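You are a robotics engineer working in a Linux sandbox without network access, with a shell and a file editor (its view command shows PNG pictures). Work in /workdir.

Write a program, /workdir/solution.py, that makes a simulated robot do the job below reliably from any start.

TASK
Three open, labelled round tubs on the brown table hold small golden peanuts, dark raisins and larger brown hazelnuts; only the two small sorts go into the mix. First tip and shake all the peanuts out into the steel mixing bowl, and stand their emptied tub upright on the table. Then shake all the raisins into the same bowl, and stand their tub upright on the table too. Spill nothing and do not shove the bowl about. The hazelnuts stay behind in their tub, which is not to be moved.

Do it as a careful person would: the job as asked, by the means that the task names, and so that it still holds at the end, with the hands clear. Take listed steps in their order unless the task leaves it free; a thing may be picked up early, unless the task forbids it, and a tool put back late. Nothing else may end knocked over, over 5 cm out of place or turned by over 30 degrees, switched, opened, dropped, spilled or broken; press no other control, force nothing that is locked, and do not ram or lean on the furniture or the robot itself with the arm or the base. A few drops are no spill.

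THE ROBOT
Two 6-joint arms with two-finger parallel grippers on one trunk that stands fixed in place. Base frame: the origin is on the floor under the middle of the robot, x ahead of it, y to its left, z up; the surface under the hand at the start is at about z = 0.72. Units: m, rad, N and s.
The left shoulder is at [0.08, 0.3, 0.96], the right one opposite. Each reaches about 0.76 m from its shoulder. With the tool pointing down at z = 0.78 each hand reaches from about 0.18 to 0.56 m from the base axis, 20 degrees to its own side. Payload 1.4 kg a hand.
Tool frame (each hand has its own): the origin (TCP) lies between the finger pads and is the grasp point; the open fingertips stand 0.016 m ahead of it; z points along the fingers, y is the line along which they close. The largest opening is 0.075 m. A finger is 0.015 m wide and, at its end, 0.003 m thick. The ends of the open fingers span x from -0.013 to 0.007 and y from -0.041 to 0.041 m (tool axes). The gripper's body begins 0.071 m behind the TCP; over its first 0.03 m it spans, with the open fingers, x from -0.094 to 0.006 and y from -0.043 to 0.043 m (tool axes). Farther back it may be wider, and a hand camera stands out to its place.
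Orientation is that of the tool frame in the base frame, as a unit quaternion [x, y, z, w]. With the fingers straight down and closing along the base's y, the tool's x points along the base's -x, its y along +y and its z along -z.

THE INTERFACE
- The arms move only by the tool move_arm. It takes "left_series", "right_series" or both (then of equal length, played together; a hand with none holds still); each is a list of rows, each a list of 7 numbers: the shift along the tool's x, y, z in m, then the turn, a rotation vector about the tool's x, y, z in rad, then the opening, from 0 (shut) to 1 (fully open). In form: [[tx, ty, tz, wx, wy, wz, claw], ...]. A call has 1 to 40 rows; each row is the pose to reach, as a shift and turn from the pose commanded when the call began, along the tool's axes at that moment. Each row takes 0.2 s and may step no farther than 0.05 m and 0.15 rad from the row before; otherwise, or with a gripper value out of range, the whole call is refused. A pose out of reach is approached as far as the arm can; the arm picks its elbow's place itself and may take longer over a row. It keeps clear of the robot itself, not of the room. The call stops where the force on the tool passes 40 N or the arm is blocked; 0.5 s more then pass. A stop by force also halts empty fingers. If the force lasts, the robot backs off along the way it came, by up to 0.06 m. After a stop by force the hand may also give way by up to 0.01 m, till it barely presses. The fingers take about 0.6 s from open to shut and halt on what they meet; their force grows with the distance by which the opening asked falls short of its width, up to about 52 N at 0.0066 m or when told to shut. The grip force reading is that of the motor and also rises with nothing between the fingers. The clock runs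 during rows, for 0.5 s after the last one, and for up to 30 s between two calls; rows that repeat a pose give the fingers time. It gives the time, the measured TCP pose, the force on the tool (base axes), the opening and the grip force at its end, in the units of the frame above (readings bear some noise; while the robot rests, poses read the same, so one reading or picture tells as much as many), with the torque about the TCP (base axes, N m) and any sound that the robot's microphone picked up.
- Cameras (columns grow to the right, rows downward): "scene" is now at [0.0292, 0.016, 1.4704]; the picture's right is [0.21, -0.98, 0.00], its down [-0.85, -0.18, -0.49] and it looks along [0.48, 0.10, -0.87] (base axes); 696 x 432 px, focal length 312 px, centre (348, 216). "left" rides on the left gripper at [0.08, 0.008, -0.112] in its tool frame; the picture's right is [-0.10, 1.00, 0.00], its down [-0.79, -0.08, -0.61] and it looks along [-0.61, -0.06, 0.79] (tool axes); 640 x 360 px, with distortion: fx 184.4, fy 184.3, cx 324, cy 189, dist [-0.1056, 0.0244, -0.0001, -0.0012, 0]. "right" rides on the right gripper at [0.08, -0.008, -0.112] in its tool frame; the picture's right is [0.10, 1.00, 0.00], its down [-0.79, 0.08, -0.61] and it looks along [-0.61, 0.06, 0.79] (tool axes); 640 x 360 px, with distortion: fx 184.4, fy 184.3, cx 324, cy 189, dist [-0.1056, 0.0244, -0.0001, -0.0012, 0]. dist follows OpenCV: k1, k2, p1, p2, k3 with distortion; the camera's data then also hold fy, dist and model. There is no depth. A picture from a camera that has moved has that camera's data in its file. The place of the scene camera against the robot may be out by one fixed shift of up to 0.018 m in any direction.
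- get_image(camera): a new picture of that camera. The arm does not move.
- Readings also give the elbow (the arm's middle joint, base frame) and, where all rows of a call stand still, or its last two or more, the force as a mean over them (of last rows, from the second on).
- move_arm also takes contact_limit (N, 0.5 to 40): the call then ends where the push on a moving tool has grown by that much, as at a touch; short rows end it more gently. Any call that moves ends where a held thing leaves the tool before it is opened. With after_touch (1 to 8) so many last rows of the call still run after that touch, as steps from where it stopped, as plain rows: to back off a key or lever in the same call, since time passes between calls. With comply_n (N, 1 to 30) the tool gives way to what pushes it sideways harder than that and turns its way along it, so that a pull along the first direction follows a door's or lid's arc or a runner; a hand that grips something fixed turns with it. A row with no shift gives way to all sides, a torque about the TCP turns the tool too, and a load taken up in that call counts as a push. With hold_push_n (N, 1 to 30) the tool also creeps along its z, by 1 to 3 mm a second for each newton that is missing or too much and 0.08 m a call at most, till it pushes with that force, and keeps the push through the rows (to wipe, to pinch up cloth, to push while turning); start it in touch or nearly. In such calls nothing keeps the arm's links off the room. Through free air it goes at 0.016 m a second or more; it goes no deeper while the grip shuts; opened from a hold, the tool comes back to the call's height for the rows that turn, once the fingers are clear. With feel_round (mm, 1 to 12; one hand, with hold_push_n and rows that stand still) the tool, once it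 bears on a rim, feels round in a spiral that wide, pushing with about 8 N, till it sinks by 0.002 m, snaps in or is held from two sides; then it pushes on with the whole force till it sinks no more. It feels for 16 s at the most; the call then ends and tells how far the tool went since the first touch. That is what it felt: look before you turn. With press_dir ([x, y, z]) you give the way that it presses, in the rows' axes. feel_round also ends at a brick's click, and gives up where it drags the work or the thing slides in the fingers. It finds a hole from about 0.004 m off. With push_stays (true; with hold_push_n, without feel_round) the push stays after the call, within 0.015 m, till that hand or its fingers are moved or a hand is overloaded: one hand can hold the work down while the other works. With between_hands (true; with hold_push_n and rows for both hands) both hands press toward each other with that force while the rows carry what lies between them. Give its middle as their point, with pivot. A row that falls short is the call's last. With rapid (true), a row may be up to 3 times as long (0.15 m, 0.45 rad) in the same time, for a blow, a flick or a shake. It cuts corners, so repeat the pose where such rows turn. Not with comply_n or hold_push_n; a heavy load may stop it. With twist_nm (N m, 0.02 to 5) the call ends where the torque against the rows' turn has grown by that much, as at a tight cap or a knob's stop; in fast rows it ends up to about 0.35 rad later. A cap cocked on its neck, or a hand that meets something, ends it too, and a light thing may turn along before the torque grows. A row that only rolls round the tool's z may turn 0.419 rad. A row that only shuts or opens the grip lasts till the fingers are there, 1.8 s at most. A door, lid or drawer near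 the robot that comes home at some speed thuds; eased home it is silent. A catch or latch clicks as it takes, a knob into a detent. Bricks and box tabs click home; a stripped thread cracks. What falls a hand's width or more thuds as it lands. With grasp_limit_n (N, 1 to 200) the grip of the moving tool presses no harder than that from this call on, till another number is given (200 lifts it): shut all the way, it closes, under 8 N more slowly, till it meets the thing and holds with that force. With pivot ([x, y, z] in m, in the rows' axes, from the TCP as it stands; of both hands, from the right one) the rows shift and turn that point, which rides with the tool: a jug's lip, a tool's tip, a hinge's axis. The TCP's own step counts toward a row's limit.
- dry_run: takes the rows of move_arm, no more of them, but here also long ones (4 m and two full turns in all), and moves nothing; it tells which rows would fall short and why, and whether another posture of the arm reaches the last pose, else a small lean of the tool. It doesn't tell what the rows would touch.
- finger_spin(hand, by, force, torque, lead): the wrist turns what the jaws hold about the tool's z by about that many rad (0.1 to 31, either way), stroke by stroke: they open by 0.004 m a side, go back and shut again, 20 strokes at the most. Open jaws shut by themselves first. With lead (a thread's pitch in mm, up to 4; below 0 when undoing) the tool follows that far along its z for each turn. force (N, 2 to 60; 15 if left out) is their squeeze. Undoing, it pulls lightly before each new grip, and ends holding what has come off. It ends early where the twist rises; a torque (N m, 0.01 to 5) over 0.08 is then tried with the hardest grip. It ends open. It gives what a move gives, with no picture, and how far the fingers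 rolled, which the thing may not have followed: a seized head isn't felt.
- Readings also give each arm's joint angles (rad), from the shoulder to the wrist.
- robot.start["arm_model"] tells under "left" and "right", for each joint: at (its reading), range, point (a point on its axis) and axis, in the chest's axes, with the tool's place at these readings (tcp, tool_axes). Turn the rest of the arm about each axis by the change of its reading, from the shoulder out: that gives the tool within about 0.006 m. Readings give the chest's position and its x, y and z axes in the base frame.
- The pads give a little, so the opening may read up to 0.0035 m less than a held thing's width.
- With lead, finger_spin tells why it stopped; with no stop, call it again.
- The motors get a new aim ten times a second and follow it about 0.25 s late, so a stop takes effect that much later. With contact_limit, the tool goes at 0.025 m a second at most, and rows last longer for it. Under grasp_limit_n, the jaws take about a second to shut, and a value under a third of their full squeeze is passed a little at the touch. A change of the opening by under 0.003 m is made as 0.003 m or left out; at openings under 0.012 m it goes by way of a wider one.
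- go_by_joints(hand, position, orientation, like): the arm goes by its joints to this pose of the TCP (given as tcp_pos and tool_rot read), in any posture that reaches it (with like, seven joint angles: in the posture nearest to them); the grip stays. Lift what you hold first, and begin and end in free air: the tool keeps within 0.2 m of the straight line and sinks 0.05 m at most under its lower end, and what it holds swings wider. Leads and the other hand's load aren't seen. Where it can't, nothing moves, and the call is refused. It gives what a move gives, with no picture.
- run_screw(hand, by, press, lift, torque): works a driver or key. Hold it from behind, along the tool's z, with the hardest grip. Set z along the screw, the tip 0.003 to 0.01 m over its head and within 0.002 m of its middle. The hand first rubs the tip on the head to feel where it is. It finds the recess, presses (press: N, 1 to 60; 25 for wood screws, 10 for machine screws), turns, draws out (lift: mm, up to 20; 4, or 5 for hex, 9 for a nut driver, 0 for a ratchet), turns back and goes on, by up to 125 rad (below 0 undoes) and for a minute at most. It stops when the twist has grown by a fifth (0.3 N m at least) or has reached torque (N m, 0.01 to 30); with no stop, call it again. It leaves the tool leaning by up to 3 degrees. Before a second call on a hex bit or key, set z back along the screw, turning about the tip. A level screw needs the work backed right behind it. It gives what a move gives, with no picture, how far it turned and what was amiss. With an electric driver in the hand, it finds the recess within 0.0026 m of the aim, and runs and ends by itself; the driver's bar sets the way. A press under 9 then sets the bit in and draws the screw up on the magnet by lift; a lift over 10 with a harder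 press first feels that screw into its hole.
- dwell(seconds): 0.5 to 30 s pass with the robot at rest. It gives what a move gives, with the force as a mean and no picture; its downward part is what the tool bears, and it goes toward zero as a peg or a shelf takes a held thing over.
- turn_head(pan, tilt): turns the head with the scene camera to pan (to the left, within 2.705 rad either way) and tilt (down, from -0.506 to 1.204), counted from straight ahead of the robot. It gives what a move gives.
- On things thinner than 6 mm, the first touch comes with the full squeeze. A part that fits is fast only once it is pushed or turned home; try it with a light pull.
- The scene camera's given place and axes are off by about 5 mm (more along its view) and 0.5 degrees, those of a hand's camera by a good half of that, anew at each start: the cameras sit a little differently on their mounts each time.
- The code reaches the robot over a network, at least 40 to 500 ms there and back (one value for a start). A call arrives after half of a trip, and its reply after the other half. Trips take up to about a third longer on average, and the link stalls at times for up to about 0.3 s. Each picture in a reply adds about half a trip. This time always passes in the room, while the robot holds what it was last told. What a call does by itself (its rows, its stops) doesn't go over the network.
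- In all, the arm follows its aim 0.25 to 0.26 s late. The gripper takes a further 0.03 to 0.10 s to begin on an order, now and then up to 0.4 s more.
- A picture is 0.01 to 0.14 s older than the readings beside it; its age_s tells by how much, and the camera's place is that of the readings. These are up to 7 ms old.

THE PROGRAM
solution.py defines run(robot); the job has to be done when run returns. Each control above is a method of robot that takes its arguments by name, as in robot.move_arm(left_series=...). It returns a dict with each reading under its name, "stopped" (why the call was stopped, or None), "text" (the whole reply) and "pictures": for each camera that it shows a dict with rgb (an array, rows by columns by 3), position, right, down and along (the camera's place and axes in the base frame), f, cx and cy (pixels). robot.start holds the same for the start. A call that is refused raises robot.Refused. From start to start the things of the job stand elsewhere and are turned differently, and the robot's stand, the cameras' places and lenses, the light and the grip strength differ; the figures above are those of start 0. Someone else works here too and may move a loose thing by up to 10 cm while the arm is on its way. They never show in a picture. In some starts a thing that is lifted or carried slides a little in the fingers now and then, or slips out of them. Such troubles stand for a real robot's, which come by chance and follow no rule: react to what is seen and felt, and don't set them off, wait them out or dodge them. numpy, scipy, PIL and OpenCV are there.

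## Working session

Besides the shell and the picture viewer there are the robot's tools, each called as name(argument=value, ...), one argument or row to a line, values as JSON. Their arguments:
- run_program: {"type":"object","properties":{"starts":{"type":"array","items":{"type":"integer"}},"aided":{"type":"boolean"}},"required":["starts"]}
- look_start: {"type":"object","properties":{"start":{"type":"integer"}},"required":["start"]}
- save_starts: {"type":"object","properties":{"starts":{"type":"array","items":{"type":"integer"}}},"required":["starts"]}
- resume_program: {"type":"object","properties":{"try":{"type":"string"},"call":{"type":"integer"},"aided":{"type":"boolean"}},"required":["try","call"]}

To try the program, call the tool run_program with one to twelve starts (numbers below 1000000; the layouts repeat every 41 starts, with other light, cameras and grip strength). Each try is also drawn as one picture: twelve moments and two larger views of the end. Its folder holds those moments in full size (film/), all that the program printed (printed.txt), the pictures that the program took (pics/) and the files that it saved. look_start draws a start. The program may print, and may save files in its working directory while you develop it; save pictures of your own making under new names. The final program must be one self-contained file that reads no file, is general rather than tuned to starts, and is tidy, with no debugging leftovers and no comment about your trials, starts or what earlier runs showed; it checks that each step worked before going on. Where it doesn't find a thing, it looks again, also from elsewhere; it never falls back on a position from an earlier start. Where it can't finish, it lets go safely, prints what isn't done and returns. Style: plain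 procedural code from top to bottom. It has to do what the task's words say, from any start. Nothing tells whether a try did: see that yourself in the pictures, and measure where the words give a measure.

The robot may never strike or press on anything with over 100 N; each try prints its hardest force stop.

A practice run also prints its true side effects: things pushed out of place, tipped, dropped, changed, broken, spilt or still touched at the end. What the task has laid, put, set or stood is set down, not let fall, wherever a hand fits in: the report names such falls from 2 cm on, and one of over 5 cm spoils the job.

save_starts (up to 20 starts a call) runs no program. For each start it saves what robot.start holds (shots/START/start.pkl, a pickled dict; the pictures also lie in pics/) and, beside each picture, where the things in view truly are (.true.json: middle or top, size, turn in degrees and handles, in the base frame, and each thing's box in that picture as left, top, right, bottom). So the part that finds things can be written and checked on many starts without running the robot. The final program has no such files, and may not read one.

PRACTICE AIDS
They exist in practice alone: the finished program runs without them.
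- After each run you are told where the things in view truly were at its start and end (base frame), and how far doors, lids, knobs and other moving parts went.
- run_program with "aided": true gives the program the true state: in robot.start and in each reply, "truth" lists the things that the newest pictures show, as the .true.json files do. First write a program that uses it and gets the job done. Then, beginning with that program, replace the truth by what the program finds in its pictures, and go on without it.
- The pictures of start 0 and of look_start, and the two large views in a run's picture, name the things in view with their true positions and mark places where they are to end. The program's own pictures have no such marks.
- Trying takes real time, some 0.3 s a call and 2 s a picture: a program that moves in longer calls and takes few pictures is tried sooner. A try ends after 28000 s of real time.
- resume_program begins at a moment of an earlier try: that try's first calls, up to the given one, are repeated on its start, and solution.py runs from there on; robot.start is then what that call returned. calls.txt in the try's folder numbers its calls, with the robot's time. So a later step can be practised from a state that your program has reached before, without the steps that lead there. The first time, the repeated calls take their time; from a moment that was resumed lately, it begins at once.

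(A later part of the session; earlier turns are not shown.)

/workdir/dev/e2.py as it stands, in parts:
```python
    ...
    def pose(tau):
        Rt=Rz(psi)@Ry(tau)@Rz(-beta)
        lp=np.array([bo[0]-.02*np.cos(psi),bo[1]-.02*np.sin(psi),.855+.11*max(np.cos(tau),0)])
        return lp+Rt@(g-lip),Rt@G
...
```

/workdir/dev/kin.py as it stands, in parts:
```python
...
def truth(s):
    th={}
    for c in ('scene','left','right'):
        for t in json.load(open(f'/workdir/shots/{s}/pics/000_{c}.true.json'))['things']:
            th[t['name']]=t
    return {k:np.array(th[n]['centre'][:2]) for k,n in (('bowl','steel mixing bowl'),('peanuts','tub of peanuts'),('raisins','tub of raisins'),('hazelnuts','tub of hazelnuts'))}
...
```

```bash
cd /workdir; cat > dev/p_head.py <<'E'
"""Pour the peanuts, then the raisins, into the steel bowl and stand both tubs upright again.

A tub is wider than the jaws, so it is pinched by its wall. A pose is a pair (position, rotation
matrix) in the base frame; a path is the same pair with one leading axis.
"""
import cv2
import numpy as np
from scipy.spatial.transform import Rotation

DEG = np.pi / 180
UP = np.array([0.0, 0.0, 1.0])
SIDE = {"left": 1, "right": -1}

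TABLE_Z = 0.72
TUB_R, TUB_FOOT_R, TUB_H = 0.053, 0.046, 0.088
BOWL_R, BOWL_FOOT_R, BOWL_H = 0.099, 0.041, 0.1
TUB_Z, BOWL_Z = TABLE_Z + TUB_H, TABLE_Z + BOWL_H
TAPER = np.arctan2(TUB_R - TUB_FOOT_R, TUB_H)
E
cat > dev/p_plan.py <<'E'

# ---------------------------------------------------------------- geometry


def turn(axis, angle):
    """Rotation matrices about the x, y or z axis (0, 1, 2) for an array of angles."""
    angle = np.asarray(angle, float)
    i, j = (axis + 1) % 3, (axis + 2) % 3
    R = np.zeros(angle.shape + (3, 3))
    R[..., axis, axis] = 1
    R[..., i, i] = R[..., j, j] = np.cos(angle)
    R[..., j, i] = np.sin(angle)
    R[..., i, j] = -np.sin(angle)
    return R


def rot(vector):
    vector = np.asarray(vector, float)
    return Rotation.from_rotvec(vector.reshape(-1, 3)).as_matrix().reshape(vector.shape + (3,))


def rotvec(R):
    return Rotation.from_matrix(R.reshape(-1, 3, 3)).as_rotvec().reshape(R.shape[:-1])


def apply(R, v):
    return (R @ np.asarray(v, float)[..., None])[..., 0]


def inverse(R):
    return np.swapaxes(R, -1, -2)


def unit(v):
    return v / np.maximum(np.linalg.norm(v, axis=-1, keepdims=True), 1e-9)


def ring(radius, z, count):
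    a = np.arange(count) * 2 * np.pi / count
    return np.stack([radius * np.cos(a), radius * np.sin(a), np.full(count, z)], -1)


def at_height(xy, z):
    xy = np.asarray(xy, float)
    return np.concatenate([xy[..., :2], np.full(xy.shape[:-1] + (1,), z)], -1)


def between(a, b, count):
    """The straight path from pose a to pose b, both included."""
    s = np.linspace(0, 1, count)[:, None]
    return a[0] + s * (b[0] - a[0]), a[1] @ rot(s * rotvec(a[1].T @ b[1]))


def through(poses, count=6):
    parts = [between(a, b, count) for a, b in zip(poses, poses[1:])]
    return np.concatenate([p for p, _ in parts]), np.concatenate([R for _, R in parts])


# ---------------------------------------------------------------- the arms and what is in their way

UPPER_ARM, FOREARM, FOREARM_BEND = 0.264, np.hypot(0.245, 0.06), np.arctan2(0.06, 0.245)
JOINT_LOW = np.array([-1.7, -1.5, 0.42, -1.53, -1.48, -2.05])
JOINT_HIGH = np.array([1.7, 2.0, 3.0, 1.53, 1.48, 2.05])
# Balls that cover the hand, in the tool frame: x, y, z, radius. The first six are the fingers.
HAND_BALLS = np.array([
    [-0.003, 0.027, 0.003, 0.013], [-0.003, -0.027, 0.003, 0.013],
    [-0.012, 0.032, -0.028, 0.02], [-0.012, -0.032, -0.028, 0.02],
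    [-0.015, 0.038, -0.058, 0.024], [-0.015, -0.038, -0.058, 0.024],
    [-0.06, 0.03, -0.066, 0.03], [-0.06, -0.03, -0.066, 0.03], [-0.025, 0, -0.085, 0.032],
    [-0.044, 0, -0.12, 0.034], [-0.044, 0, -0.166, 0.04],
    [0.035, 0, -0.125, 0.014], [0.084, 0, -0.119, 0.023]])
ARM_RADII = np.array([0.045, 0.045, 0.045, 0.045])
TUB_POINTS = np.concatenate([ring(TUB_R, 0, 12), ring((TUB_R + TUB_FOOT_R) / 2, -TUB_H / 2, 12),
                             ring(TUB_FOOT_R, -TUB_H, 12)])
CARRY_Z = BOWL_Z + 0.035 + TUB_H


def shoulder(hand):
    return np.array([0.06, 0.3 * SIDE[hand], 0.96])


def park_pose(hand):
    s = SIDE[hand]
    return np.array([0.28, 0.45 * s, 1.07]), turn(2, s * 34 * DEG) @ turn(1, 130 * DEG)


def posture(hand, p, R):
    """Inverse kinematics: joint angles, room left in the joints (rad), and points along the arm."""
    x, z = R[..., 0], R[..., 2]
    wrist = p - 0.1663 * z - 0.044 * x
    d = wrist - shoulder(hand)
    yaw = np.arctan2(d[..., 1], d[..., 0])
    out = np.stack([np.cos(yaw), np.sin(yaw), 0 * yaw], -1)
    pitch = np.arctan2(-z[..., 2], (z * out).sum(-1))
    swing = np.arcsin(np.clip(np.cross(out, z)[..., 2], -1, 1))
    back = np.sin(pitch)[..., None] * out + np.cos(pitch)[..., None] * UP
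    roll = np.arctan2((x * np.cross(back, z)).sum(-1), -(x * back).sum(-1))
    r = np.hypot(d[..., 0], d[..., 1]) - 0.02 - 0.074 * np.cos(pitch)
    h = d[..., 2] + 0.074 * np.sin(pitch)
    span = np.hypot(r, h)
    rise = np.arccos(np.clip((UPPER_ARM**2 + span**2 - FOREARM**2) / (2 * UPPER_ARM * span), -1, 1))
    bend = np.arccos(np.clip((span**2 - UPPER_ARM**2 - FOREARM**2) / (2 * UPPER_ARM * FOREARM), -1, 1))
    lean = np.pi / 2 - np.arctan2(h, r) - rise
    elbow = bend + FOREARM_BEND
    q = np.stack([yaw, lean, elbow, pitch - lean - elbow + np.pi / 2, swing, roll], -1)
    room = np.minimum(q - JOINT_LOW, JOINT_HIGH - q).min(-1)
    root = shoulder(hand) + 0.02 * out
    knuckle = root + r[..., None] * out + h[..., None] * UP
    crook = root + UPPER_ARM * (np.sin(lean)[..., None] * out + np.cos(lean)[..., None] * UP)
    points = np.stack([wrist + 0.07 * back, knuckle, 0.7 * knuckle + 0.3 * crook,
                       0.4 * knuckle + 0.6 * crook], -2)
    return q, room, points


def arm_balls(hand, p, R):
    """Joint angles, joint room, and the centres and radii of balls that cover hand and forearm."""
    q, room, points = posture(hand, p, R)
    centres = p[..., None, :] + HAND_BALLS[:, :3] @ inverse(R)
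    return q, room, np.concatenate([centres, points], -2), np.concatenate([HAND_BALLS[:, 3], ARM_RADII])


def tub_points(p, R, hold):
    """Points on a held tub. hold is the pose of the middle of its rim in the tool frame."""
    return p[..., None, :] + (hold[0] + TUB_POINTS @ hold[1].T) @ inverse(R)


def obstacles(world, but=None):
    """The bowl and the tubs as upright cylinders: x, y, radius, top."""
    return np.array([[*xy, BOWL_R, BOWL_Z] if name == "bowl" else [*xy, TUB_R + 0.002, TUB_Z]
                     for name, xy in world.items() if name != but])


def clearance(hand, points, radii, things):
    """Least distance from balls to the cylinders, the robot's deck and the parked other hand."""
    best = np.full(points.shape[:-1], 1.0)
    for x, y, radius, top in things:
        aside = np.hypot(points[..., 0] - x, points[..., 1] - y) - radius
        above = points[..., 2] - top
        best = np.minimum(best, np.hypot(np.maximum(aside, 0), np.maximum(above, 0))
                          + np.minimum(np.maximum(aside, above), 0))
    deck = np.abs(points - [0, 0, 0.85]) - [0.155, 0.435, 0.02]
    best = np.minimum(best, np.linalg.norm(np.maximum(deck, 0), axis=-1) + np.minimum(deck.max(-1), 0))
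    for centre, radius in (([0.06, 0.3, 0.92], 0.06), ([0.06, -0.3, 0.92], 0.06),
                           ([0.21, -0.4 * SIDE[hand], 1.13], 0.14)):
        best = np.minimum(best, np.linalg.norm(points - centre, axis=-1) - radius)
    return (best - radii).min(-1)


def strain(room, clear):
    """Cost of passing near a joint's end or near an obstacle; infinite where it is too near."""
    cost = np.exp(-np.maximum(room, 0) / 0.08) + 2 * np.exp(-(np.maximum(clear, 0) - 0.008) / 0.012)
    return np.where((room > 0) & (clear > 0.008), cost, np.inf)


def path_strain(hand, path, things, hold=None):
    """The worst strain along paths (last leading axis), with a tub in the hand or without."""
    q, room, centres, radii = arm_balls(hand, *path)
    clear = np.minimum(clearance(hand, centres, radii, things),
                       (centres[..., 2] - radii).min(-1) - TABLE_Z - 0.012)
    if hold is not None:
        clear = np.minimum(clear, clearance(hand, tub_points(*path, hold), -0.004, things))
    smooth = np.abs(np.diff(q, axis=-2)).max(axis=(-1, -2), initial=0) < 0.8
    return np.where(smooth, strain(room.min(-1), clear.min(-1)), np.inf)


# ---------------------------------------------------------------- planning

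PINCH_DEPTH = 0.02


def pinch(side, slant, tip=0.0):
    """Tool pose in the frame of a tub's rim, for a pinch of the wall at y = side * TUB_R.

    slant leans the fingers along the wall, toward +x; tip leans them across it, toward the middle.
    """
    side, slant, tip = np.broadcast_arrays(side, slant, tip)
    wall = turn(0, -side * (TAPER + tip))
    ahead = 0.5 * (PINCH_DEPTH * np.tan(slant) + 0.007 / np.cos(slant) - 0.016 * np.sin(slant)) - 0.007
    across = side * (0.01 * np.tan(tip) - 0.002 - 0.003 * np.sin(slant))
    depth = PINCH_DEPTH - 0.006 * np.sin(tip)
    p = side[..., None] * [0, TUB_R, 0] + apply(wall, np.stack([ahead, across, -depth], -1))
    return p, wall @ turn(1, np.pi - slant)


def on_tub(xy, heading, grip, z=TUB_Z):
    """Tool pose for a pinch of an upright tub whose rim frame is turned by heading."""
    F = turn(2, heading)
    return at_height(xy, z) + apply(F, grip[0]), F @ grip[1]


def hold_of(grip):
    return -grip[1].T @ grip[0], grip[1].T


def approach(pose, tip=0.0):
    """The poses to look from and to hover at before the fingers go down over the wall."""
    p, R = pose
    flat = R[..., 2] * [1, 1, 0]
    forward = unit(flat)
    hover = p + UP * 0.05 - flat * (0.025 + 0.02 * np.sin(tip))[..., None]
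    nod = np.minimum(0.45 * np.arccos(-R[..., 2, 2]), 22 * DEG)
    look = p + UP * 0.1 - forward * (0.02 + 0.12 * np.linalg.norm(flat, axis=-1, keepdims=True) ** 2)
    return (look, rot(np.cross(UP, forward) * nod[..., None]) @ R), (hover, R)


def approach_strain(hand, pose, things, tip=0.0):
    look, hover = approach(pose, tip)
    path = np.stack([look[0], hover[0], pose[0]], -2), np.stack([look[1], hover[1], pose[1]], -3)
    return path_strain(hand, path, things)


def pour_poses(frames, hold, bowl):
    """Tool poses that keep a tub's lowest lip just short of the bowl's middle, low over its rim."""
    axis = frames[..., 2]
    toward = unit(axis * [1, 1, 0] + 1e-3 * axis[..., -1:, :] * [1, 1, 0])
    cos, sin = axis[..., 2:], np.linalg.norm(axis[..., :2], axis=-1, keepdims=True)
    lip = at_height(bowl, BOWL_Z + 0.028) - 0.012 * toward + UP * (TUB_H + 0.007) * np.maximum(cos, 0)
    R = frames @ hold[1].T
    return lip - TUB_R * (cos * toward - sin * UP) - apply(R, hold[0]), R, lip


def pour_strain(hand, frames, hold, world, name):
    p, R, lip = pour_poses(frames, hold, world["bowl"])
    cost = path_strain(hand, (p, R), obstacles(world, name), hold)
    _, _, centres, radii = arm_balls(hand, p, R)
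    offset = centres - lip[..., None, :]
    offset[..., 2] = np.maximum(offset[..., 2], 0)
    stream = (np.linalg.norm(offset, axis=-1) - radii).min(-1)
    lip_y = apply(inverse(frames), UP)[..., 1] * np.sign(apply(hold[1].T, hold[0])[1])
    flowing = frames[..., 2, 2] < np.cos(65 * DEG)
    in_stream = flowing & ((stream < 0.04) | (lip_y > -0.1))
    return np.where(in_stream.any(-1), np.inf, cost)


def plan_pours(hand, hold, world, name):
    """Ways to pour, best first: (cost, heading of the upright tub, the tub's frames while it tips)."""
    way, lip, tilt = np.meshgrid(np.arange(0, 360, 10) * DEG, np.arange(-80, 81, 16) * DEG,
                                 np.array([120, 126, 132]) * DEG, indexing="ij")
    ends = (turn(2, way) @ turn(1, tilt) @ turn(2, -lip)).reshape(-1, 3, 3)
    shortfall = ((132 * DEG - tilt.ravel()) / (12 * DEG)) ** 2 * 0.6
    end_cost = pour_strain(hand, ends[:, None], hold, world, name) + shortfall
    order = [i for i in np.argsort(end_cost)[:24] if np.isfinite(end_cost[i])]
    if not order:
        return []
    reach = world["bowl"] - shoulder(hand)[:2]
    headings = np.arctan2(reach[1], reach[0]) + np.arange(-60, 61, 15) * DEG
    starts = turn(2, headings)[:, None]
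    spin = rotvec(ends[order] @ inverse(starts))
    frames = rot(spin[:, :, None] * np.linspace(0, 1, 14)[:, None]) @ starts[:, :, None]
    cost = (pour_strain(hand, frames, hold, world, name) + shortfall[order]
            + 0.3 * np.linalg.norm(spin, axis=-1) - 0.6)
    cost[frames[..., 2, 2].argmin(-1) < 12] = np.inf
    best = cost.argmin(1)
    pours = [(cost[i, j], headings[i], rot(spin[i, j] * np.linspace(0, 1, 61)[:, None]) @ starts[i, 0])
             for i, j in enumerate(best) if np.isfinite(cost[i, j])]
    return sorted(pours, key=lambda pour: pour[0])


def plan_carry(hand, low, high, hold, things):
    """Cost and poses from a tub standing at tool pose low, up and across to tool pose high."""
    home = unit((shoulder(hand) - low[0]) * [1, 1, 0])
    best = np.inf, None
    for shift in (0.0, 0.025, 0.05, -0.03, -0.06):
        for lift in (0.5, 1.0):
            start = low[0] + UP * 0.02 + home * shift * (1 - lift)
            top = low[0] + UP * (CARRY_Z - TUB_Z) + home * shift
            poses = [low, (start, low[1]), (top, low[1]), high]
            path = through(poses[1:], 8)
            cost = path_strain(hand, path, things, hold) + 3 * abs(shift) + 0.01 * (1 - lift)
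            if cost < best[0]:
                best = cost, poses
    return best


def pour_table(world, name):
    """For each hand, side of the tub and slant of the fingers: the pinch and the ways to pour."""
    table = []
    for hand in SIDE:
        for side in (1, -1):
            for slant in np.array([42, 48, 54, 60]) * DEG:
                grip = pinch(side, slant)
                pours = plan_pours(hand, hold_of(grip), world, name)
                if pours:
                    table.append((hand, grip, pours, 0.5 * max(slant / (6 * DEG) - 8.5, 0)))
    return table


def plan_pick(table, world, name, xy, tries=8):
    """The best way to take a tub that stands at xy and to pour it; None if there is none."""
    things = obstacles(world, name)
    headings = np.arange(0, 360, 8) * DEG
    options = []
    for hand, grip, pours, extra in table:
        cost = approach_strain(hand, on_tub(xy, headings, grip), things) + extra
        options += [(cost[i] + pours[0][0], cost[i], hand, grip, headings[i], pours)
                    for i in np.argsort(cost)[:3] if np.isfinite(cost[i])]
    best = None
    for least, own, hand, grip, heading, pours in sorted(options, key=lambda o: o[0])[:tries]:
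        if best and best["cost"] < least:
            break
        for pour_cost, _, frames in pours[:2]:
            p, R, _ = pour_poses(frames, hold_of(grip), world["bowl"])
            carry_cost, _ = plan_carry(hand, on_tub(xy, heading, grip), (p[0], R[0]), hold_of(grip), things)
            cost = own + pour_cost + 0.5 * carry_cost
            if cost < (best["cost"] if best else np.inf):
                best = {"cost": cost, "hand": hand, "grip": grip, "heading": heading}
    return best
E
cat > dev/t_plan.py <<'E'
exec(open('dev/p_head.py').read()+open('dev/p_plan.py').read())
import sys,time
sys.path.insert(0,'dev')
from kin import truth
for s in range(31):
    w=truth(s)
    for name in ('peanuts','raisins'):
        t=time.time();tab=pour_table(w,name);t1=time.time()-t
        b=plan_pick(tab,w,name,w[name])
        Dm=min(np.linalg.norm(w[name]-shoulder(h)[:2])-.02 for h in SIDE)
        o=f"{s:2d} {name} D {Dm:.3f} n{len(tab):2d} bestpour {min(x[2][0][0] for x in tab):.2f} {t1:.1f}s {time.time()-t:.1f}s"
        if b:
            R=b['grip'][1];pours=plan_pours(b['hand'],hold_of(b['grip']),w,name)
            o+=f"  cost {b['cost']:.2f} {b['hand']} side {np.sign(b['grip'][0][1]):.0f} slant {np.arcsin(R[0,2])/DEG:.0f} head {b['heading']/DEG:.0f} pour {pours[0][0]:.2f} tilt {np.arccos(pours[0][2][-1][2,2])/DEG:.0f}"
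        print(o)
E
python3 dev/t_plan.py
```

```text
 0 peanuts D 0.539 n12 bestpour 0.80 1.0s 1.1s  cost 1.38 left side 1 slant 48 head 352 pour 1.18 tilt 120
 0 raisins D 0.723 n12 bestpour 0.80 0.9s 1.0s
 1 peanuts D 0.447 n13 bestpour 0.79 1.0s 1.1s  cost 1.41 left side -1 slant 48 head 288 pour 1.21 tilt 120
 1 raisins D 0.610 n13 bestpour 0.79 1.0s 1.1s  cost 1.79 left side -1 slant 54 head 8 pour 0.96 tilt 120
 2 peanuts D 0.499 n14 bestpour 0.81 0.9s 1.0s  cost 1.35 left side -1 slant 48 head 304 pour 1.15 tilt 120
 2 raisins D 0.626 n14 bestpour 0.81 1.0s 1.1s  cost 1.35 left side -1 slant 48 head 320 pour 1.15 tilt 120
 3 peanuts D 0.574 n16 bestpour 0.77 1.1s 1.2s  cost 1.43 right side -1 slant 48 head 8 pour 1.23 tilt 120
 3 raisins D 0.717 n16 bestpour 0.77 1.1s 1.1s
 4 peanuts D 0.602 n14 bestpour 0.77 0.9s 1.1s  cost 1.48 left side 1 slant 48 head 352 pour 1.27 tilt 120
 4 raisins D 0.691 n14 bestpour 0.77 1.1s 1.2s  cost 2.40 left side -1 slant 60 head 320 pour 0.78 tilt 126
 5 peanuts D 0.708 n12 bestpour 0.83 1.0s 1.0s
 5 raisins D 0.690 n12 bestpour 0.83 1.0s 1.0s  cost 2.46 left side -1 slant 60 head 320 pour 0.83 tilt 126
 6 peanuts D 0.584 n12 bestpour 0.76 1.1s 1.3s  cost 1.45 left side -1 slant 48 head 320 pour 1.25 tilt 120
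 6 raisins D 0.601 n12 bestpour 0.76 1.1s 1.3s  cost 1.48 left side -1 slant 48 head 336 pour 1.25 tilt 120
 7 peanuts D 0.503 n13 bestpour 0.77 0.9s 1.0s  cost 1.42 left side 1 slant 48 head 344 pour 1.23 tilt 120
 7 raisins D 0.627 n13 bestpour 0.77 1.1s 1.2s  cost 1.81 left side -1 slant 54 head 296 pour 0.98 tilt 120
 8 peanuts D 0.741 n14 bestpour 0.76 1.0s 1.0s
 8 raisins D 0.637 n14 bestpour 0.76 1.1s 1.1s  cost 1.52 left side -1 slant 54 head 304 pour 0.98 tilt 120
 9 peanuts D 0.516 n 8 bestpour 0.79 1.0s 1.1s  cost 1.37 left side 1 slant 48 head 32 pour 1.17 tilt 120
 9 raisins D 0.650 n 8 bestpour 0.79 1.0s 1.1s  cost 1.86 left side -1 slant 54 head 336 pour 0.97 tilt 120
10 peanuts D 0.390 n13 bestpour 0.78 1.0s 1.0s  cost 1.35 left side -1 slant 48 head 280 pour 1.15 tilt 120
10 raisins D 0.667 n13 bestpour 0.78 1.0s 1.1s  cost 1.55 left side -1 slant 54 head 320 pour 0.96 tilt 120
11 peanuts D 0.569 n16 bestpour 0.77 1.0s 1.1s  cost 1.35 right side -1 slant 48 head 24 pour 1.15 tilt 120
11 raisins D 0.668 n16 bestpour 0.77 1.1s 1.1s  cost 1.59 left side -1 slant 54 head 312 pour 1.00 tilt 120
12 peanuts D 0.657 n 8 bestpour 0.77 1.1s 1.1s
12 raisins D 0.706 n 8 bestpour 0.77 1.0s 1.0s
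13 peanuts D 0.583 n14 bestpour 0.79 1.0s 1.1s  cost 1.51 left side -1 slant 54 head 304 pour 0.97 tilt 120
13 raisins D 0.645 n14 bestpour 0.79 1.0s 1.0s  cost 1.73 left side -1 slant 54 head 304 pour 0.97 tilt 120
14 peanuts D 0.573 n 8 bestpour 0.78 1.1s 1.2s  cost 1.51 left side 1 slant 54 head 352 pour 0.98 tilt 120
14 raisins D 0.744 n 8 bestpour 0.78 1.0s 1.0s
15 peanuts D 0.547 n16 bestpour 0.77 1.0s 1.1s  cost 1.41 right side -1 slant 48 head 8 pour 1.20 tilt 120
15 raisins D 0.621 n16 bestpour 0.77 1.1s 1.2s  cost 1.52 left side 1 slant 48 head 336 pour 1.30 tilt 120
16 peanuts D 0.188 n12 bestpour 0.82 1.0s 1.0s  cost 1.94 right side -1 slant 48 head 32 pour 1.26 tilt 120
16 raisins D 0.471 n12 bestpour 0.82 0.9s 1.0s  cost 1.43 right side 1 slant 48 head 24 pour 1.22 tilt 120
17 peanuts D 0.474 n14 bestpour 0.77 1.0s 1.1s  cost 1.36 left side 1 slant 48 head 336 pour 1.16 tilt 120
17 raisins D 0.612 n14 bestpour 0.77 0.9s 1.0s  cost 1.36 left side 1 slant 48 head 16 pour 1.16 tilt 120
18 peanuts D 0.413 n15 bestpour 0.76 0.9s 1.0s  cost 1.49 left side -1 slant 48 head 312 pour 1.28 tilt 120
18 raisins D 0.684 n15 bestpour 0.76 0.9s 1.0s  cost 2.36 right side 1 slant 60 head 48 pour 0.76 tilt 126
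19 peanuts D 0.566 n 8 bestpour 0.76 0.9s 1.0s  cost 2.37 left side -1 slant 60 head 296 pour 0.76 tilt 126
19 raisins D 0.710 n 8 bestpour 0.76 1.0s 1.0s
20 peanuts D 0.379 n14 bestpour 0.80 0.9s 1.0s  cost 1.38 left side 1 slant 48 head 328 pour 1.18 tilt 120
20 raisins D 0.600 n14 bestpour 0.80 0.9s 1.0s  cost 1.54 left side -1 slant 54 head 0 pour 0.96 tilt 120
21 peanuts D 0.506 n15 bestpour 0.76 0.9s 1.0s  cost 1.38 right side -1 slant 48 head 8 pour 1.18 tilt 120
21 raisins D 0.640 n15 bestpour 0.76 0.9s 1.0s  cost 1.56 left side -1 slant 54 head 304 pour 0.97 tilt 120
22 peanuts D 0.674 n10 bestpour 0.79 0.9s 1.0s  cost 2.46 left side -1 slant 60 head 336 pour 0.83 tilt 126
22 raisins D 0.659 n10 bestpour 0.79 0.9s 0.9s  cost 2.79 left side 1 slant 60 head 336 pour 0.79 tilt 126
23 peanuts D 0.478 n14 bestpour 0.77 0.9s 1.1s  cost 1.55 right side 1 slant 48 head 8 pour 1.33 tilt 120
23 raisins D 0.639 n14 bestpour 0.77 1.0s 1.0s  cost 1.51 left side -1 slant 54 head 296 pour 0.98 tilt 120
24 peanuts D 0.742 n13 bestpour 0.79 0.9s 1.0s
24 raisins D 0.694 n13 bestpour 0.79 0.8s 0.9s  cost 2.48 left side 1 slant 60 head 16 pour 0.79 tilt 126
25 peanuts D 0.579 n16 bestpour 0.78 1.0s 1.0s  cost 1.42 right side -1 slant 48 head 8 pour 1.22 tilt 120
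25 raisins D 0.683 n16 bestpour 0.78 1.0s 1.0s  cost 2.21 left side -1 slant 54 head 328 pour 0.98 tilt 120
26 peanuts D 0.669 n 8 bestpour 0.76 0.9s 0.9s  cost 3.26 right side 1 slant 60 head 8 pour 0.80 tilt 126
26 raisins D 0.675 n 8 bestpour 0.76 0.9s 0.9s
27 peanuts D 0.500 n12 bestpour 0.77 0.9s 1.0s  cost 1.38 left side 1 slant 48 head 344 pour 1.18 tilt 120
27 raisins D 0.612 n12 bestpour 0.77 0.9s 1.0s  cost 1.53 left side -1 slant 54 head 0 pour 0.99 tilt 120
28 peanuts D 0.512 n14 bestpour 0.78 1.0s 1.0s  cost 1.57 right side 1 slant 54 head 8 pour 1.02 tilt 120
28 raisins D 0.637 n14 bestpour 0.78 1.0s 1.0s  cost 1.62 left side -1 slant 54 head 304 pour 1.01 tilt 120
29 peanuts D 0.466 n12 bestpour 0.81 1.0s 1.1s  cost 1.39 left side -1 slant 48 head 304 pour 1.19 tilt 120
29 raisins D 0.586 n12 bestpour 0.81 1.0s 1.1s  cost 1.41 left side -1 slant 48 head 296 pour 1.19 tilt 120
30 peanuts D 0.568 n16 bestpour 0.77 1.1s 1.2s  cost 1.36 right side -1 slant 48 head 8 pour 1.16 tilt 120
30 raisins D 0.711 n16 bestpour 0.77 1.0s 1.0s
```

```bash
cd /workdir; python3 - <<'E'
s=open('dev/p_plan.py').read()
s=s.replace("np.array([42, 48, 54, 60]) * DEG","np.array([44, 49, 54]) * DEG")
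s=s.replace("table.append((hand, grip, pours, 0.5 * max(slant / (6 * DEG) - 8.5, 0)))","table.append((hand, grip, pours))")
s=s.replace("for hand, grip, pours, extra in table:","for hand, grip, pours in table:").replace("on_tub(xy, headings, grip), things) + extra","on_tub(xy, headings, grip), things)")
s=s.replace("shortfall = ((132 * DEG - tilt.ravel()) / (12 * DEG)) ** 2 * 0.6","shortfall = ((132 * DEG - tilt.ravel()) / (12 * DEG)) ** 2")
s=s.replace("""    [-0.003, 0.027, 0.003, 0.013], [-0.003, -0.027, 0.003, 0.013],
    [-0.012, 0.032, -0.028, 0.02], [-0.012, -0.032, -0.028, 0.02],
    [-0.015, 0.038, -0.058, 0.024], [-0.015, -0.038, -0.058, 0.024],""","""    [-0.003, 0.028, 0.005, 0.012], [-0.003, -0.028, 0.005, 0.012],
    [-0.012, 0.034, -0.028, 0.02], [-0.012, -0.034, -0.028, 0.02],
    [-0.015, 0.042, -0.058, 0.024], [-0.015, -0.042, -0.058, 0.024],""")
s+='''

def drag_path(xy, heading, side, length, tips, count):
    """Tool poses that draw a tub by its near wall while the hand straightens from tips[0] to tips[1]."""
    s = np.linspace(0, 1, count)
    heading, length = np.asarray(heading)[..., None], np.asarray(length)[..., None]
    tip = tips[0][..., None] + (tips[1] - tips[0])[..., None] * s
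    places = xy + (side * length * s)[..., None] * turn(2, heading)[..., :2, 1]
    return on_tub(places, heading + 0 * s, pinch(side, 0.0, tip)), places, tip


def least_tip(hand, xy, heading, side, things):
    """How far the fingers have to lean over the near wall of a tub at xy to be within reach."""
    tips = np.arange(4, 60, 2) * DEG
    p, R = on_tub(xy[..., None, :], heading[..., None] + 0 * tips, pinch(side, 0.0, tips))
    cost = path_strain(hand, (p[..., None, :], R[..., None, :, :]), things) + 2.5 * tips
    return tips[cost.argmin(-1)]


def plan_drag(table, world, name, bare):
    """The best way to draw a tub to a place where it can be taken; bare(xy) is the share of free table."""
    things, xy = obstacles(world, name), world[name]
    options = []
    for hand in SIDE:
        home = shoulder(hand)[:2] - xy
        for side in (1, -1):
            heading, length = (a.ravel() for a in np.meshgrid(
                np.arctan2(home[1], home[0]) - side * np.pi / 2 + np.arange(-60, 61, 10) * DEG,
                np.arange(0.06, 0.25, 0.03)))
            goal = xy + side * length[:, None] * turn(2, heading)[:, :2, 1]
            tips = (least_tip(hand, xy + 0 * goal, heading, side, things),
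                    least_tip(hand, goal, heading, side, things))
            (p, R), places, _ = drag_path(xy, heading, side, length, tips, 9)
            gaps = np.linalg.norm(places[..., None, :] - things[:, :2], axis=-1) - things[:, 2] - TUB_R
            squeeze = np.minimum(gaps - np.minimum(gaps[:, :1], 0.025) + 0.025, 0.1).min((1, 2))
            cost = (path_strain(hand, (p, R), things) + strain(1.0, squeeze - 0.008)
                    + 0.5 * approach_strain(hand, (p[:, 0], R[:, 0]), things, tips[0])
                    + tips[0] + 2 * np.maximum(tips[1] - 15 * DEG, 0) + 2 * length)
            cost[tips[1] > 32 * DEG] = np.inf
            options += [{"cost": cost[i], "hand": hand, "side": side, "heading": heading[i], "length": length[i],
                         "tips": (tips[0][i], tips[1][i]), "goal": goal[i]} for i in np.flatnonzero(cost < np.inf)]
    best, tried = None, []
    for option in sorted(options, key=lambda o: o["cost"]):
        if len(tried) == 14 or (best and option["cost"] + 1.2 > best["cost"]):
            break
        if any(np.linalg.norm(option["goal"] - other) < 0.025 for other in tried):
            continue
        tried.append(option["goal"])
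        pick = plan_pick(table, world, name, option["goal"], 3)
        if pick:
            option["cost"] += pick["cost"] + 6 * (1 - bare(option["goal"]))
            if not best or option["cost"] < best["cost"]:
                best = option
    return best
'''
open('dev/p_plan.py','w').write(s)
E
cat > dev/t_plan.py <<'E'
exec(open('dev/p_head.py').read()+open('dev/p_plan.py').read())
import sys,time
sys.path.insert(0,'dev')
from kin import truth
seed=int(sys.argv[1]);rng=np.random.default_rng(seed)
for s in range(31):
    w=truth(s);o=f'{s:2d}';t=time.time()
    if seed:
        while 1:
            k=rng.choice(['peanuts','raisins','bowl']);a=rng.uniform(0,7);n=w[k]+rng.uniform(.04,.1)*np.array([np.cos(a),np.sin(a)])
            if all(np.linalg.norm(n-t_[:2])>t_[2]+(.1 if k=='bowl' else .053)+.01 for t_ in obstacles(w,k)) and min(np.linalg.norm(n-shoulder(h)[:2])-.02 for h in SIDE)<.75 and n[0]>.21: break
        w[k]=n;o+=f' {k[:4]} {n.round(2)}'
    for name in ('peanuts','raisins'):
        tab=pour_table(w,name)
        b=plan_pick(tab,w,name,w[name])
        o+=f" | {name[:4]} {b['cost'] if b else 99:.2f}"
        if not b or b['cost']>3:
            d=plan_drag(tab,w,name,lambda xy:1)
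            if d:
                o+=f" DRAG {d['cost']:.2f} {d['hand']} L{d['length']:.2f} tips {d['tips'][0]/DEG:.0f},{d['tips'][1]/DEG:.0f}"
                w[name]=d['goal'];b=plan_pick(tab,w,name,w[name])
            else: o+=' NODRAG'
        if b:
            R=b['grip'][1];pours=plan_pours(b['hand'],hold_of(b['grip']),w,name)
            o+=f" {b['cost']:.2f} {b['hand']} {np.sign(b['grip'][0][1]):.0f} sl{np.arcsin(R[0,2])/DEG:.0f} tilt {np.arccos(pours[0][2][-1][2,2])/DEG:.0f}"
        else: o+=' FAIL'
    print(o,f'{time.time()-t:.1f}s')
E
python3 dev/t_plan.py 0 > /tmp/a.txt & python3 dev/t_plan.py 1 > /tmp/b.txt; wait; cat /tmp/a.txt; grep -E "FAIL|NODRAG" /tmp/b.txt
```

```text
 0 | pean 1.54 1.54 left 1 sl54 tilt 126 | rais 99.00 NODRAG FAIL 1.7s
 1 | pean 1.51 1.51 left -1 sl54 tilt 126 | rais 1.80 1.80 left -1 sl54 tilt 126 1.6s
 2 | pean 1.52 1.52 left 1 sl54 tilt 126 | rais 1.52 1.52 left 1 sl54 tilt 126 1.7s
 3 | pean 1.48 1.48 right 1 sl54 tilt 126 | rais 99.00 DRAG 4.76 left L0.12 tips 52,18 1.54 left -1 sl54 tilt 126 2.1s
 4 | pean 1.45 1.45 left 1 sl54 tilt 126 | rais 99.00 NODRAG FAIL 1.8s
 5 | pean 99.00 DRAG 3.71 right L0.12 tips 48,16 1.51 left 1 sl54 tilt 126 | rais 99.00 NODRAG FAIL 2.5s
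 6 | pean 1.46 1.46 left 1 sl54 tilt 126 | rais 1.56 1.56 left -1 sl54 tilt 126 1.7s
 7 | pean 1.46 1.46 left -1 sl54 tilt 126 | rais 1.85 1.85 left -1 sl54 tilt 126 1.7s
 8 | pean 99.00 DRAG 3.55 right L0.12 tips 46,12 1.47 right -1 sl54 tilt 126 | rais 1.47 1.47 left 1 sl54 tilt 126 2.6s
 9 | pean 1.51 1.51 left -1 sl54 tilt 126 | rais 1.87 1.87 left -1 sl54 tilt 126 1.9s
10 | pean 1.54 1.54 left 1 sl54 tilt 126 | rais 1.59 1.59 left 1 sl54 tilt 126 1.9s
11 | pean 1.58 1.58 right -1 sl54 tilt 126 | rais 1.55 1.55 left -1 sl54 tilt 126 1.8s
12 | pean 99.00 DRAG 3.73 left L0.12 tips 50,14 1.49 left 1 sl54 tilt 126 | rais 99.00 NODRAG FAIL 2.5s
13 | pean 1.56 1.56 left 1 sl54 tilt 126 | rais 1.80 1.80 left -1 sl54 tilt 126 1.7s
14 | pean 1.48 1.48 left 1 sl54 tilt 126 | rais 99.00 DRAG 4.07 left L0.09 tips 48,20 1.52 left 1 sl54 tilt 126 2.2s
15 | pean 1.52 1.52 right -1 sl54 tilt 126 | rais 1.50 1.50 left 1 sl54 tilt 126 1.8s
16 | pean 2.30 2.30 right -1 sl54 tilt 126 | rais 1.49 1.49 right -1 sl54 tilt 126 1.7s
17 | pean 1.45 1.45 left -1 sl54 tilt 126 | rais 1.45 1.45 left -1 sl54 tilt 126 1.6s
18 | pean 1.46 1.46 right 1 sl54 tilt 126 | rais 99.00 DRAG 4.13 left L0.06 tips 48,30 1.61 right 1 sl54 tilt 126 2.0s
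19 | pean 99.00 DRAG 2.05 right L0.06 tips 4,4 1.50 left -1 sl54 tilt 126 | rais 99.00 NODRAG FAIL 2.4s
20 | pean 1.52 1.52 left -1 sl54 tilt 126 | rais 1.57 1.57 left -1 sl54 tilt 126 1.3s
21 | pean 1.45 1.45 left 1 sl54 tilt 126 | rais 1.63 1.63 left -1 sl54 tilt 126 1.4s
22 | pean 3.10 DRAG 4.49 right L0.12 tips 48,16 1.52 left -1 sl54 tilt 126 | rais 99.00 NODRAG FAIL 1.8s
23 | pean 1.52 1.52 left 1 sl54 tilt 126 | rais 1.46 1.46 left -1 sl54 tilt 126 1.5s
24 | pean 99.00 NODRAG FAIL | rais 99.00 DRAG 5.33 left L0.15 tips 56,14 1.56 left 1 sl54 tilt 126 1.6s
25 | pean 1.53 1.53 right 1 sl54 tilt 126 | rais 2.27 2.27 left -1 sl54 tilt 126 1.5s
26 | pean 99.00 DRAG 3.87 left L0.12 tips 48,14 1.57 right 1 sl54 tilt 126 | rais 99.00 NODRAG FAIL 1.7s
27 | pean 1.48 1.48 left -1 sl54 tilt 126 | rais 1.49 1.49 left -1 sl54 tilt 126 1.3s
28 | pean 1.72 1.72 right 1 sl54 tilt 120 | rais 1.61 1.61 left -1 sl54 tilt 126 1.2s
29 | pean 1.51 1.51 left 1 sl54 tilt 126 | rais 1.51 1.51 left 1 sl54 tilt 126 1.4s
30 | pean 1.54 1.54 right 1 sl54 tilt 126 | rais 99.00 DRAG 3.88 left L0.12 tips 50,16 1.49 left -1 sl54 tilt 126 1.9s
 0 bowl [0.54 0.15] | pean 1.47 1.47 left -1 sl54 tilt 126 | rais 99.00 NODRAG FAIL 1.6s
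 4 pean [0.66 0.02] | pean 1.45 1.45 left 1 sl54 tilt 126 | rais 99.00 NODRAG FAIL 1.6s
 5 pean [0.7  0.05] | pean 1.87 1.87 left -1 sl54 tilt 126 | rais 99.00 NODRAG FAIL 1.6s
 8 bowl [0.48 0.17] | pean 99.00 DRAG 3.83 right L0.18 tips 46,4 1.51 left 1 sl54 tilt 126 | rais 99.00 NODRAG FAIL 2.6s
 9 rais [0.76 0.19] | pean 1.51 1.51 left -1 sl54 tilt 126 | rais 99.00 NODRAG FAIL 1.9s
12 rais [0.68 0.05] | pean 99.00 DRAG 4.33 left L0.12 tips 50,16 1.53 left 1 sl54 tilt 126 | rais 99.00 NODRAG FAIL 2.2s
14 bowl [0.52 0.21] | pean 1.45 1.45 left 1 sl54 tilt 126 | rais 99.00 NODRAG FAIL 1.9s
19 bowl [0.53 0.31] | pean 99.00 DRAG 2.03 right L0.06 tips 4,4 1.49 left -1 sl54 tilt 126 | rais 99.00 NODRAG FAIL 2.2s
22 pean [0.63 0.05] | pean 1.52 1.52 left -1 sl54 tilt 126 | rais 99.00 NODRAG FAIL 1.4s
26 rais [0.8  0.21] | pean 99.00 DRAG 3.87 left L0.12 tips 48,14 1.57 right 1 sl54 tilt 126 | rais 99.00 NODRAG FAIL 1.7s
28 rais [0.6  0.14] | pean 1.72 1.72 right 1 sl54 tilt 120 | rais 3.13 NODRAG 3.13 left -1 sl54 tilt 126 1.4s
```

```bash
cd /workdir; cat > dev/t_plan2.py <<'E'
exec(open('dev/p_head.py').read()+open('dev/p_plan.py').read())
import sys,time
sys.path.insert(0,'dev')
from kin import truth
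for s,name in [(0,'raisins'),(3,'raisins'),(4,'raisins'),(5,'peanuts'),(5,'raisins'),(8,'peanuts'),(12,'peanuts'),(12,'raisins'),(14,'raisins'),(18,'raisins'),(19,'peanuts'),(19,'raisins'),(22,'peanuts'),(22,'raisins'),(24,'peanuts'),(24,'raisins'),(26,'peanuts'),(26,'raisins'),(30,'raisins')]:
  w=truth(s)
  for gone in ((0,1) if name=='raisins' else (0,)):
    if gone: del w['peanuts']
    th=obstacles(w,name);o=f'{s:2d} {name} gone{gone}'
    for slant in (-20,0,20,35,45,50,55):
        best=(99,99,'')
        for hand in SIDE:
            for side in (1,-1):
                H,T=np.meshgrid(np.arange(0,360,6)*DEG,np.arange(0,58,3)*DEG,indexing='ij')
                p,R=on_tub(w[name],H,pinch(side,slant*DEG,T))
                c=path_strain(hand,(p[...,None,:],R[...,None,:,:]),th)
                ok=c<.9
                if ok.any():
                    m=T[ok].min()/DEG
                    best=min(best,(m,c[ok].min(),hand[0]))
        o+=f"  sl{slant}: {best[0]:2.0f}{best[2]:1s}"
    print(o)
E
python3 dev/t_plan2.py
```

```text
 0 raisins gone0  sl-20: 33l  sl0: 39l  sl20: 39l  sl35: 36l  sl45: 30l  sl50: 27l  sl55: 24l
 0 raisins gone1  sl-20: 33l  sl0: 39l  sl20: 39l  sl35: 36l  sl45: 30l  sl50: 27l  sl55: 24l
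 3 raisins gone0  sl-20: 33l  sl0: 36l  sl20: 36l  sl35: 33l  sl45: 30l  sl50: 24l  sl55: 21l
 3 raisins gone1  sl-20: 33l  sl0: 36l  sl20: 36l  sl35: 33l  sl45: 27l  sl50: 24l  sl55: 21l
 4 raisins gone0  sl-20: 24l  sl0: 30l  sl20: 30l  sl35: 24l  sl45: 15l  sl50:  9l  sl55:  0l
 4 raisins gone1  sl-20: 24l  sl0: 30l  sl20: 30l  sl35: 24l  sl45: 15l  sl50:  9l  sl55:  0l
 5 peanuts gone0  sl-20: 27r  sl0: 33r  sl20: 33r  sl35: 30r  sl45: 24r  sl50: 21r  sl55: 15r
 5 raisins gone0  sl-20: 24l  sl0: 30l  sl20: 30l  sl35: 24l  sl45: 15l  sl50:  9l  sl55:  0l
 5 raisins gone1  sl-20: 24l  sl0: 30l  sl20: 30l  sl35: 24l  sl45: 15l  sl50:  9l  sl55:  0l
 8 peanuts gone0  sl-20: 42r  sl0: 45r  sl20: 45r  sl35: 42r  sl45: 39r  sl50: 36r  sl55: 36r
12 peanuts gone0  sl-20: 12r  sl0: 21r  sl20: 21r  sl35: 12r  sl45:  0r  sl50:  0r  sl55:  0r
12 raisins gone0  sl-20: 36l  sl0: 36l  sl20: 33l  sl35: 99   sl45: 24l  sl50: 24l  sl55: 21l
12 raisins gone1  sl-20: 36l  sl0: 36l  sl20: 33l  sl35: 99   sl45: 24l  sl50: 24l  sl55: 21l
14 raisins gone0  sl-20: 42l  sl0: 45l  sl20: 45l  sl35: 45l  sl45: 45l  sl50: 42l  sl55: 45l
14 raisins gone1  sl-20: 42l  sl0: 45l  sl20: 45l  sl35: 42l  sl45: 39l  sl50: 39l  sl55: 36l
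18 raisins gone0  sl-20: 21r  sl0: 27r  sl20: 27r  sl35: 21r  sl45: 12r  sl50:  6r  sl55:  0r
18 raisins gone1  sl-20: 21r  sl0: 27r  sl20: 27r  sl35: 21r  sl45: 12r  sl50:  6r  sl55:  0r
19 peanuts gone0  sl-20:  0r  sl0:  0r  sl20:  0r  sl35:  0r  sl45:  0r  sl50:  0r  sl55:  0r
19 raisins gone0  sl-20: 30l  sl0: 36l  sl20: 33l  sl35: 30l  sl45: 24l  sl50: 21l  sl55: 15l
19 raisins gone1  sl-20: 30l  sl0: 36l  sl20: 33l  sl35: 30l  sl45: 24l  sl50: 21l  sl55: 15l
22 peanuts gone0  sl-20: 18l  sl0: 24l  sl20: 24l  sl35: 18l  sl45: 12l  sl50: 12l  sl55:  0l
22 raisins gone0  sl-20: 36l  sl0: 27l  sl20: 21l  sl35: 12l  sl45:  6l  sl50:  0l  sl55:  0l
22 raisins gone1  sl-20: 36l  sl0: 27l  sl20: 21l  sl35: 12l  sl45:  6l  sl50:  0l  sl55:  0l
24 peanuts gone0  sl-20: 42l  sl0: 45l  sl20: 45l  sl35: 42l  sl45: 42l  sl50: 39l  sl55: 39l
24 raisins gone0  sl-20: 24l  sl0: 30l  sl20: 30l  sl35: 24l  sl45: 18l  sl50: 12l  sl55:  3l
24 raisins gone1  sl-20: 24l  sl0: 30l  sl20: 30l  sl35: 24l  sl45: 18l  sl50: 12l  sl55:  3l
26 peanuts gone0  sl-20: 36l  sl0: 39r  sl20: 27r  sl35: 39l  sl45: 36l  sl50: 33l  sl55: 30l
26 raisins gone0  sl-20: 39l  sl0: 30l  sl20: 24l  sl35: 99   sl45: 99   sl50: 99   sl55: 99 
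26 raisins gone1  sl-20: 39l  sl0: 30l  sl20: 24l  sl35: 99   sl45: 99   sl50: 99   sl55: 99 
30 raisins gone0  sl-20: 30l  sl0: 36l  sl20: 36l  sl35: 33l  sl45: 30l  sl50: 24l  sl55: 18l
30 raisins gone1  sl-20: 30l  sl0: 36l  sl20: 36l  sl35: 30l  sl45: 24l  sl50: 21l  sl55: 18l
```

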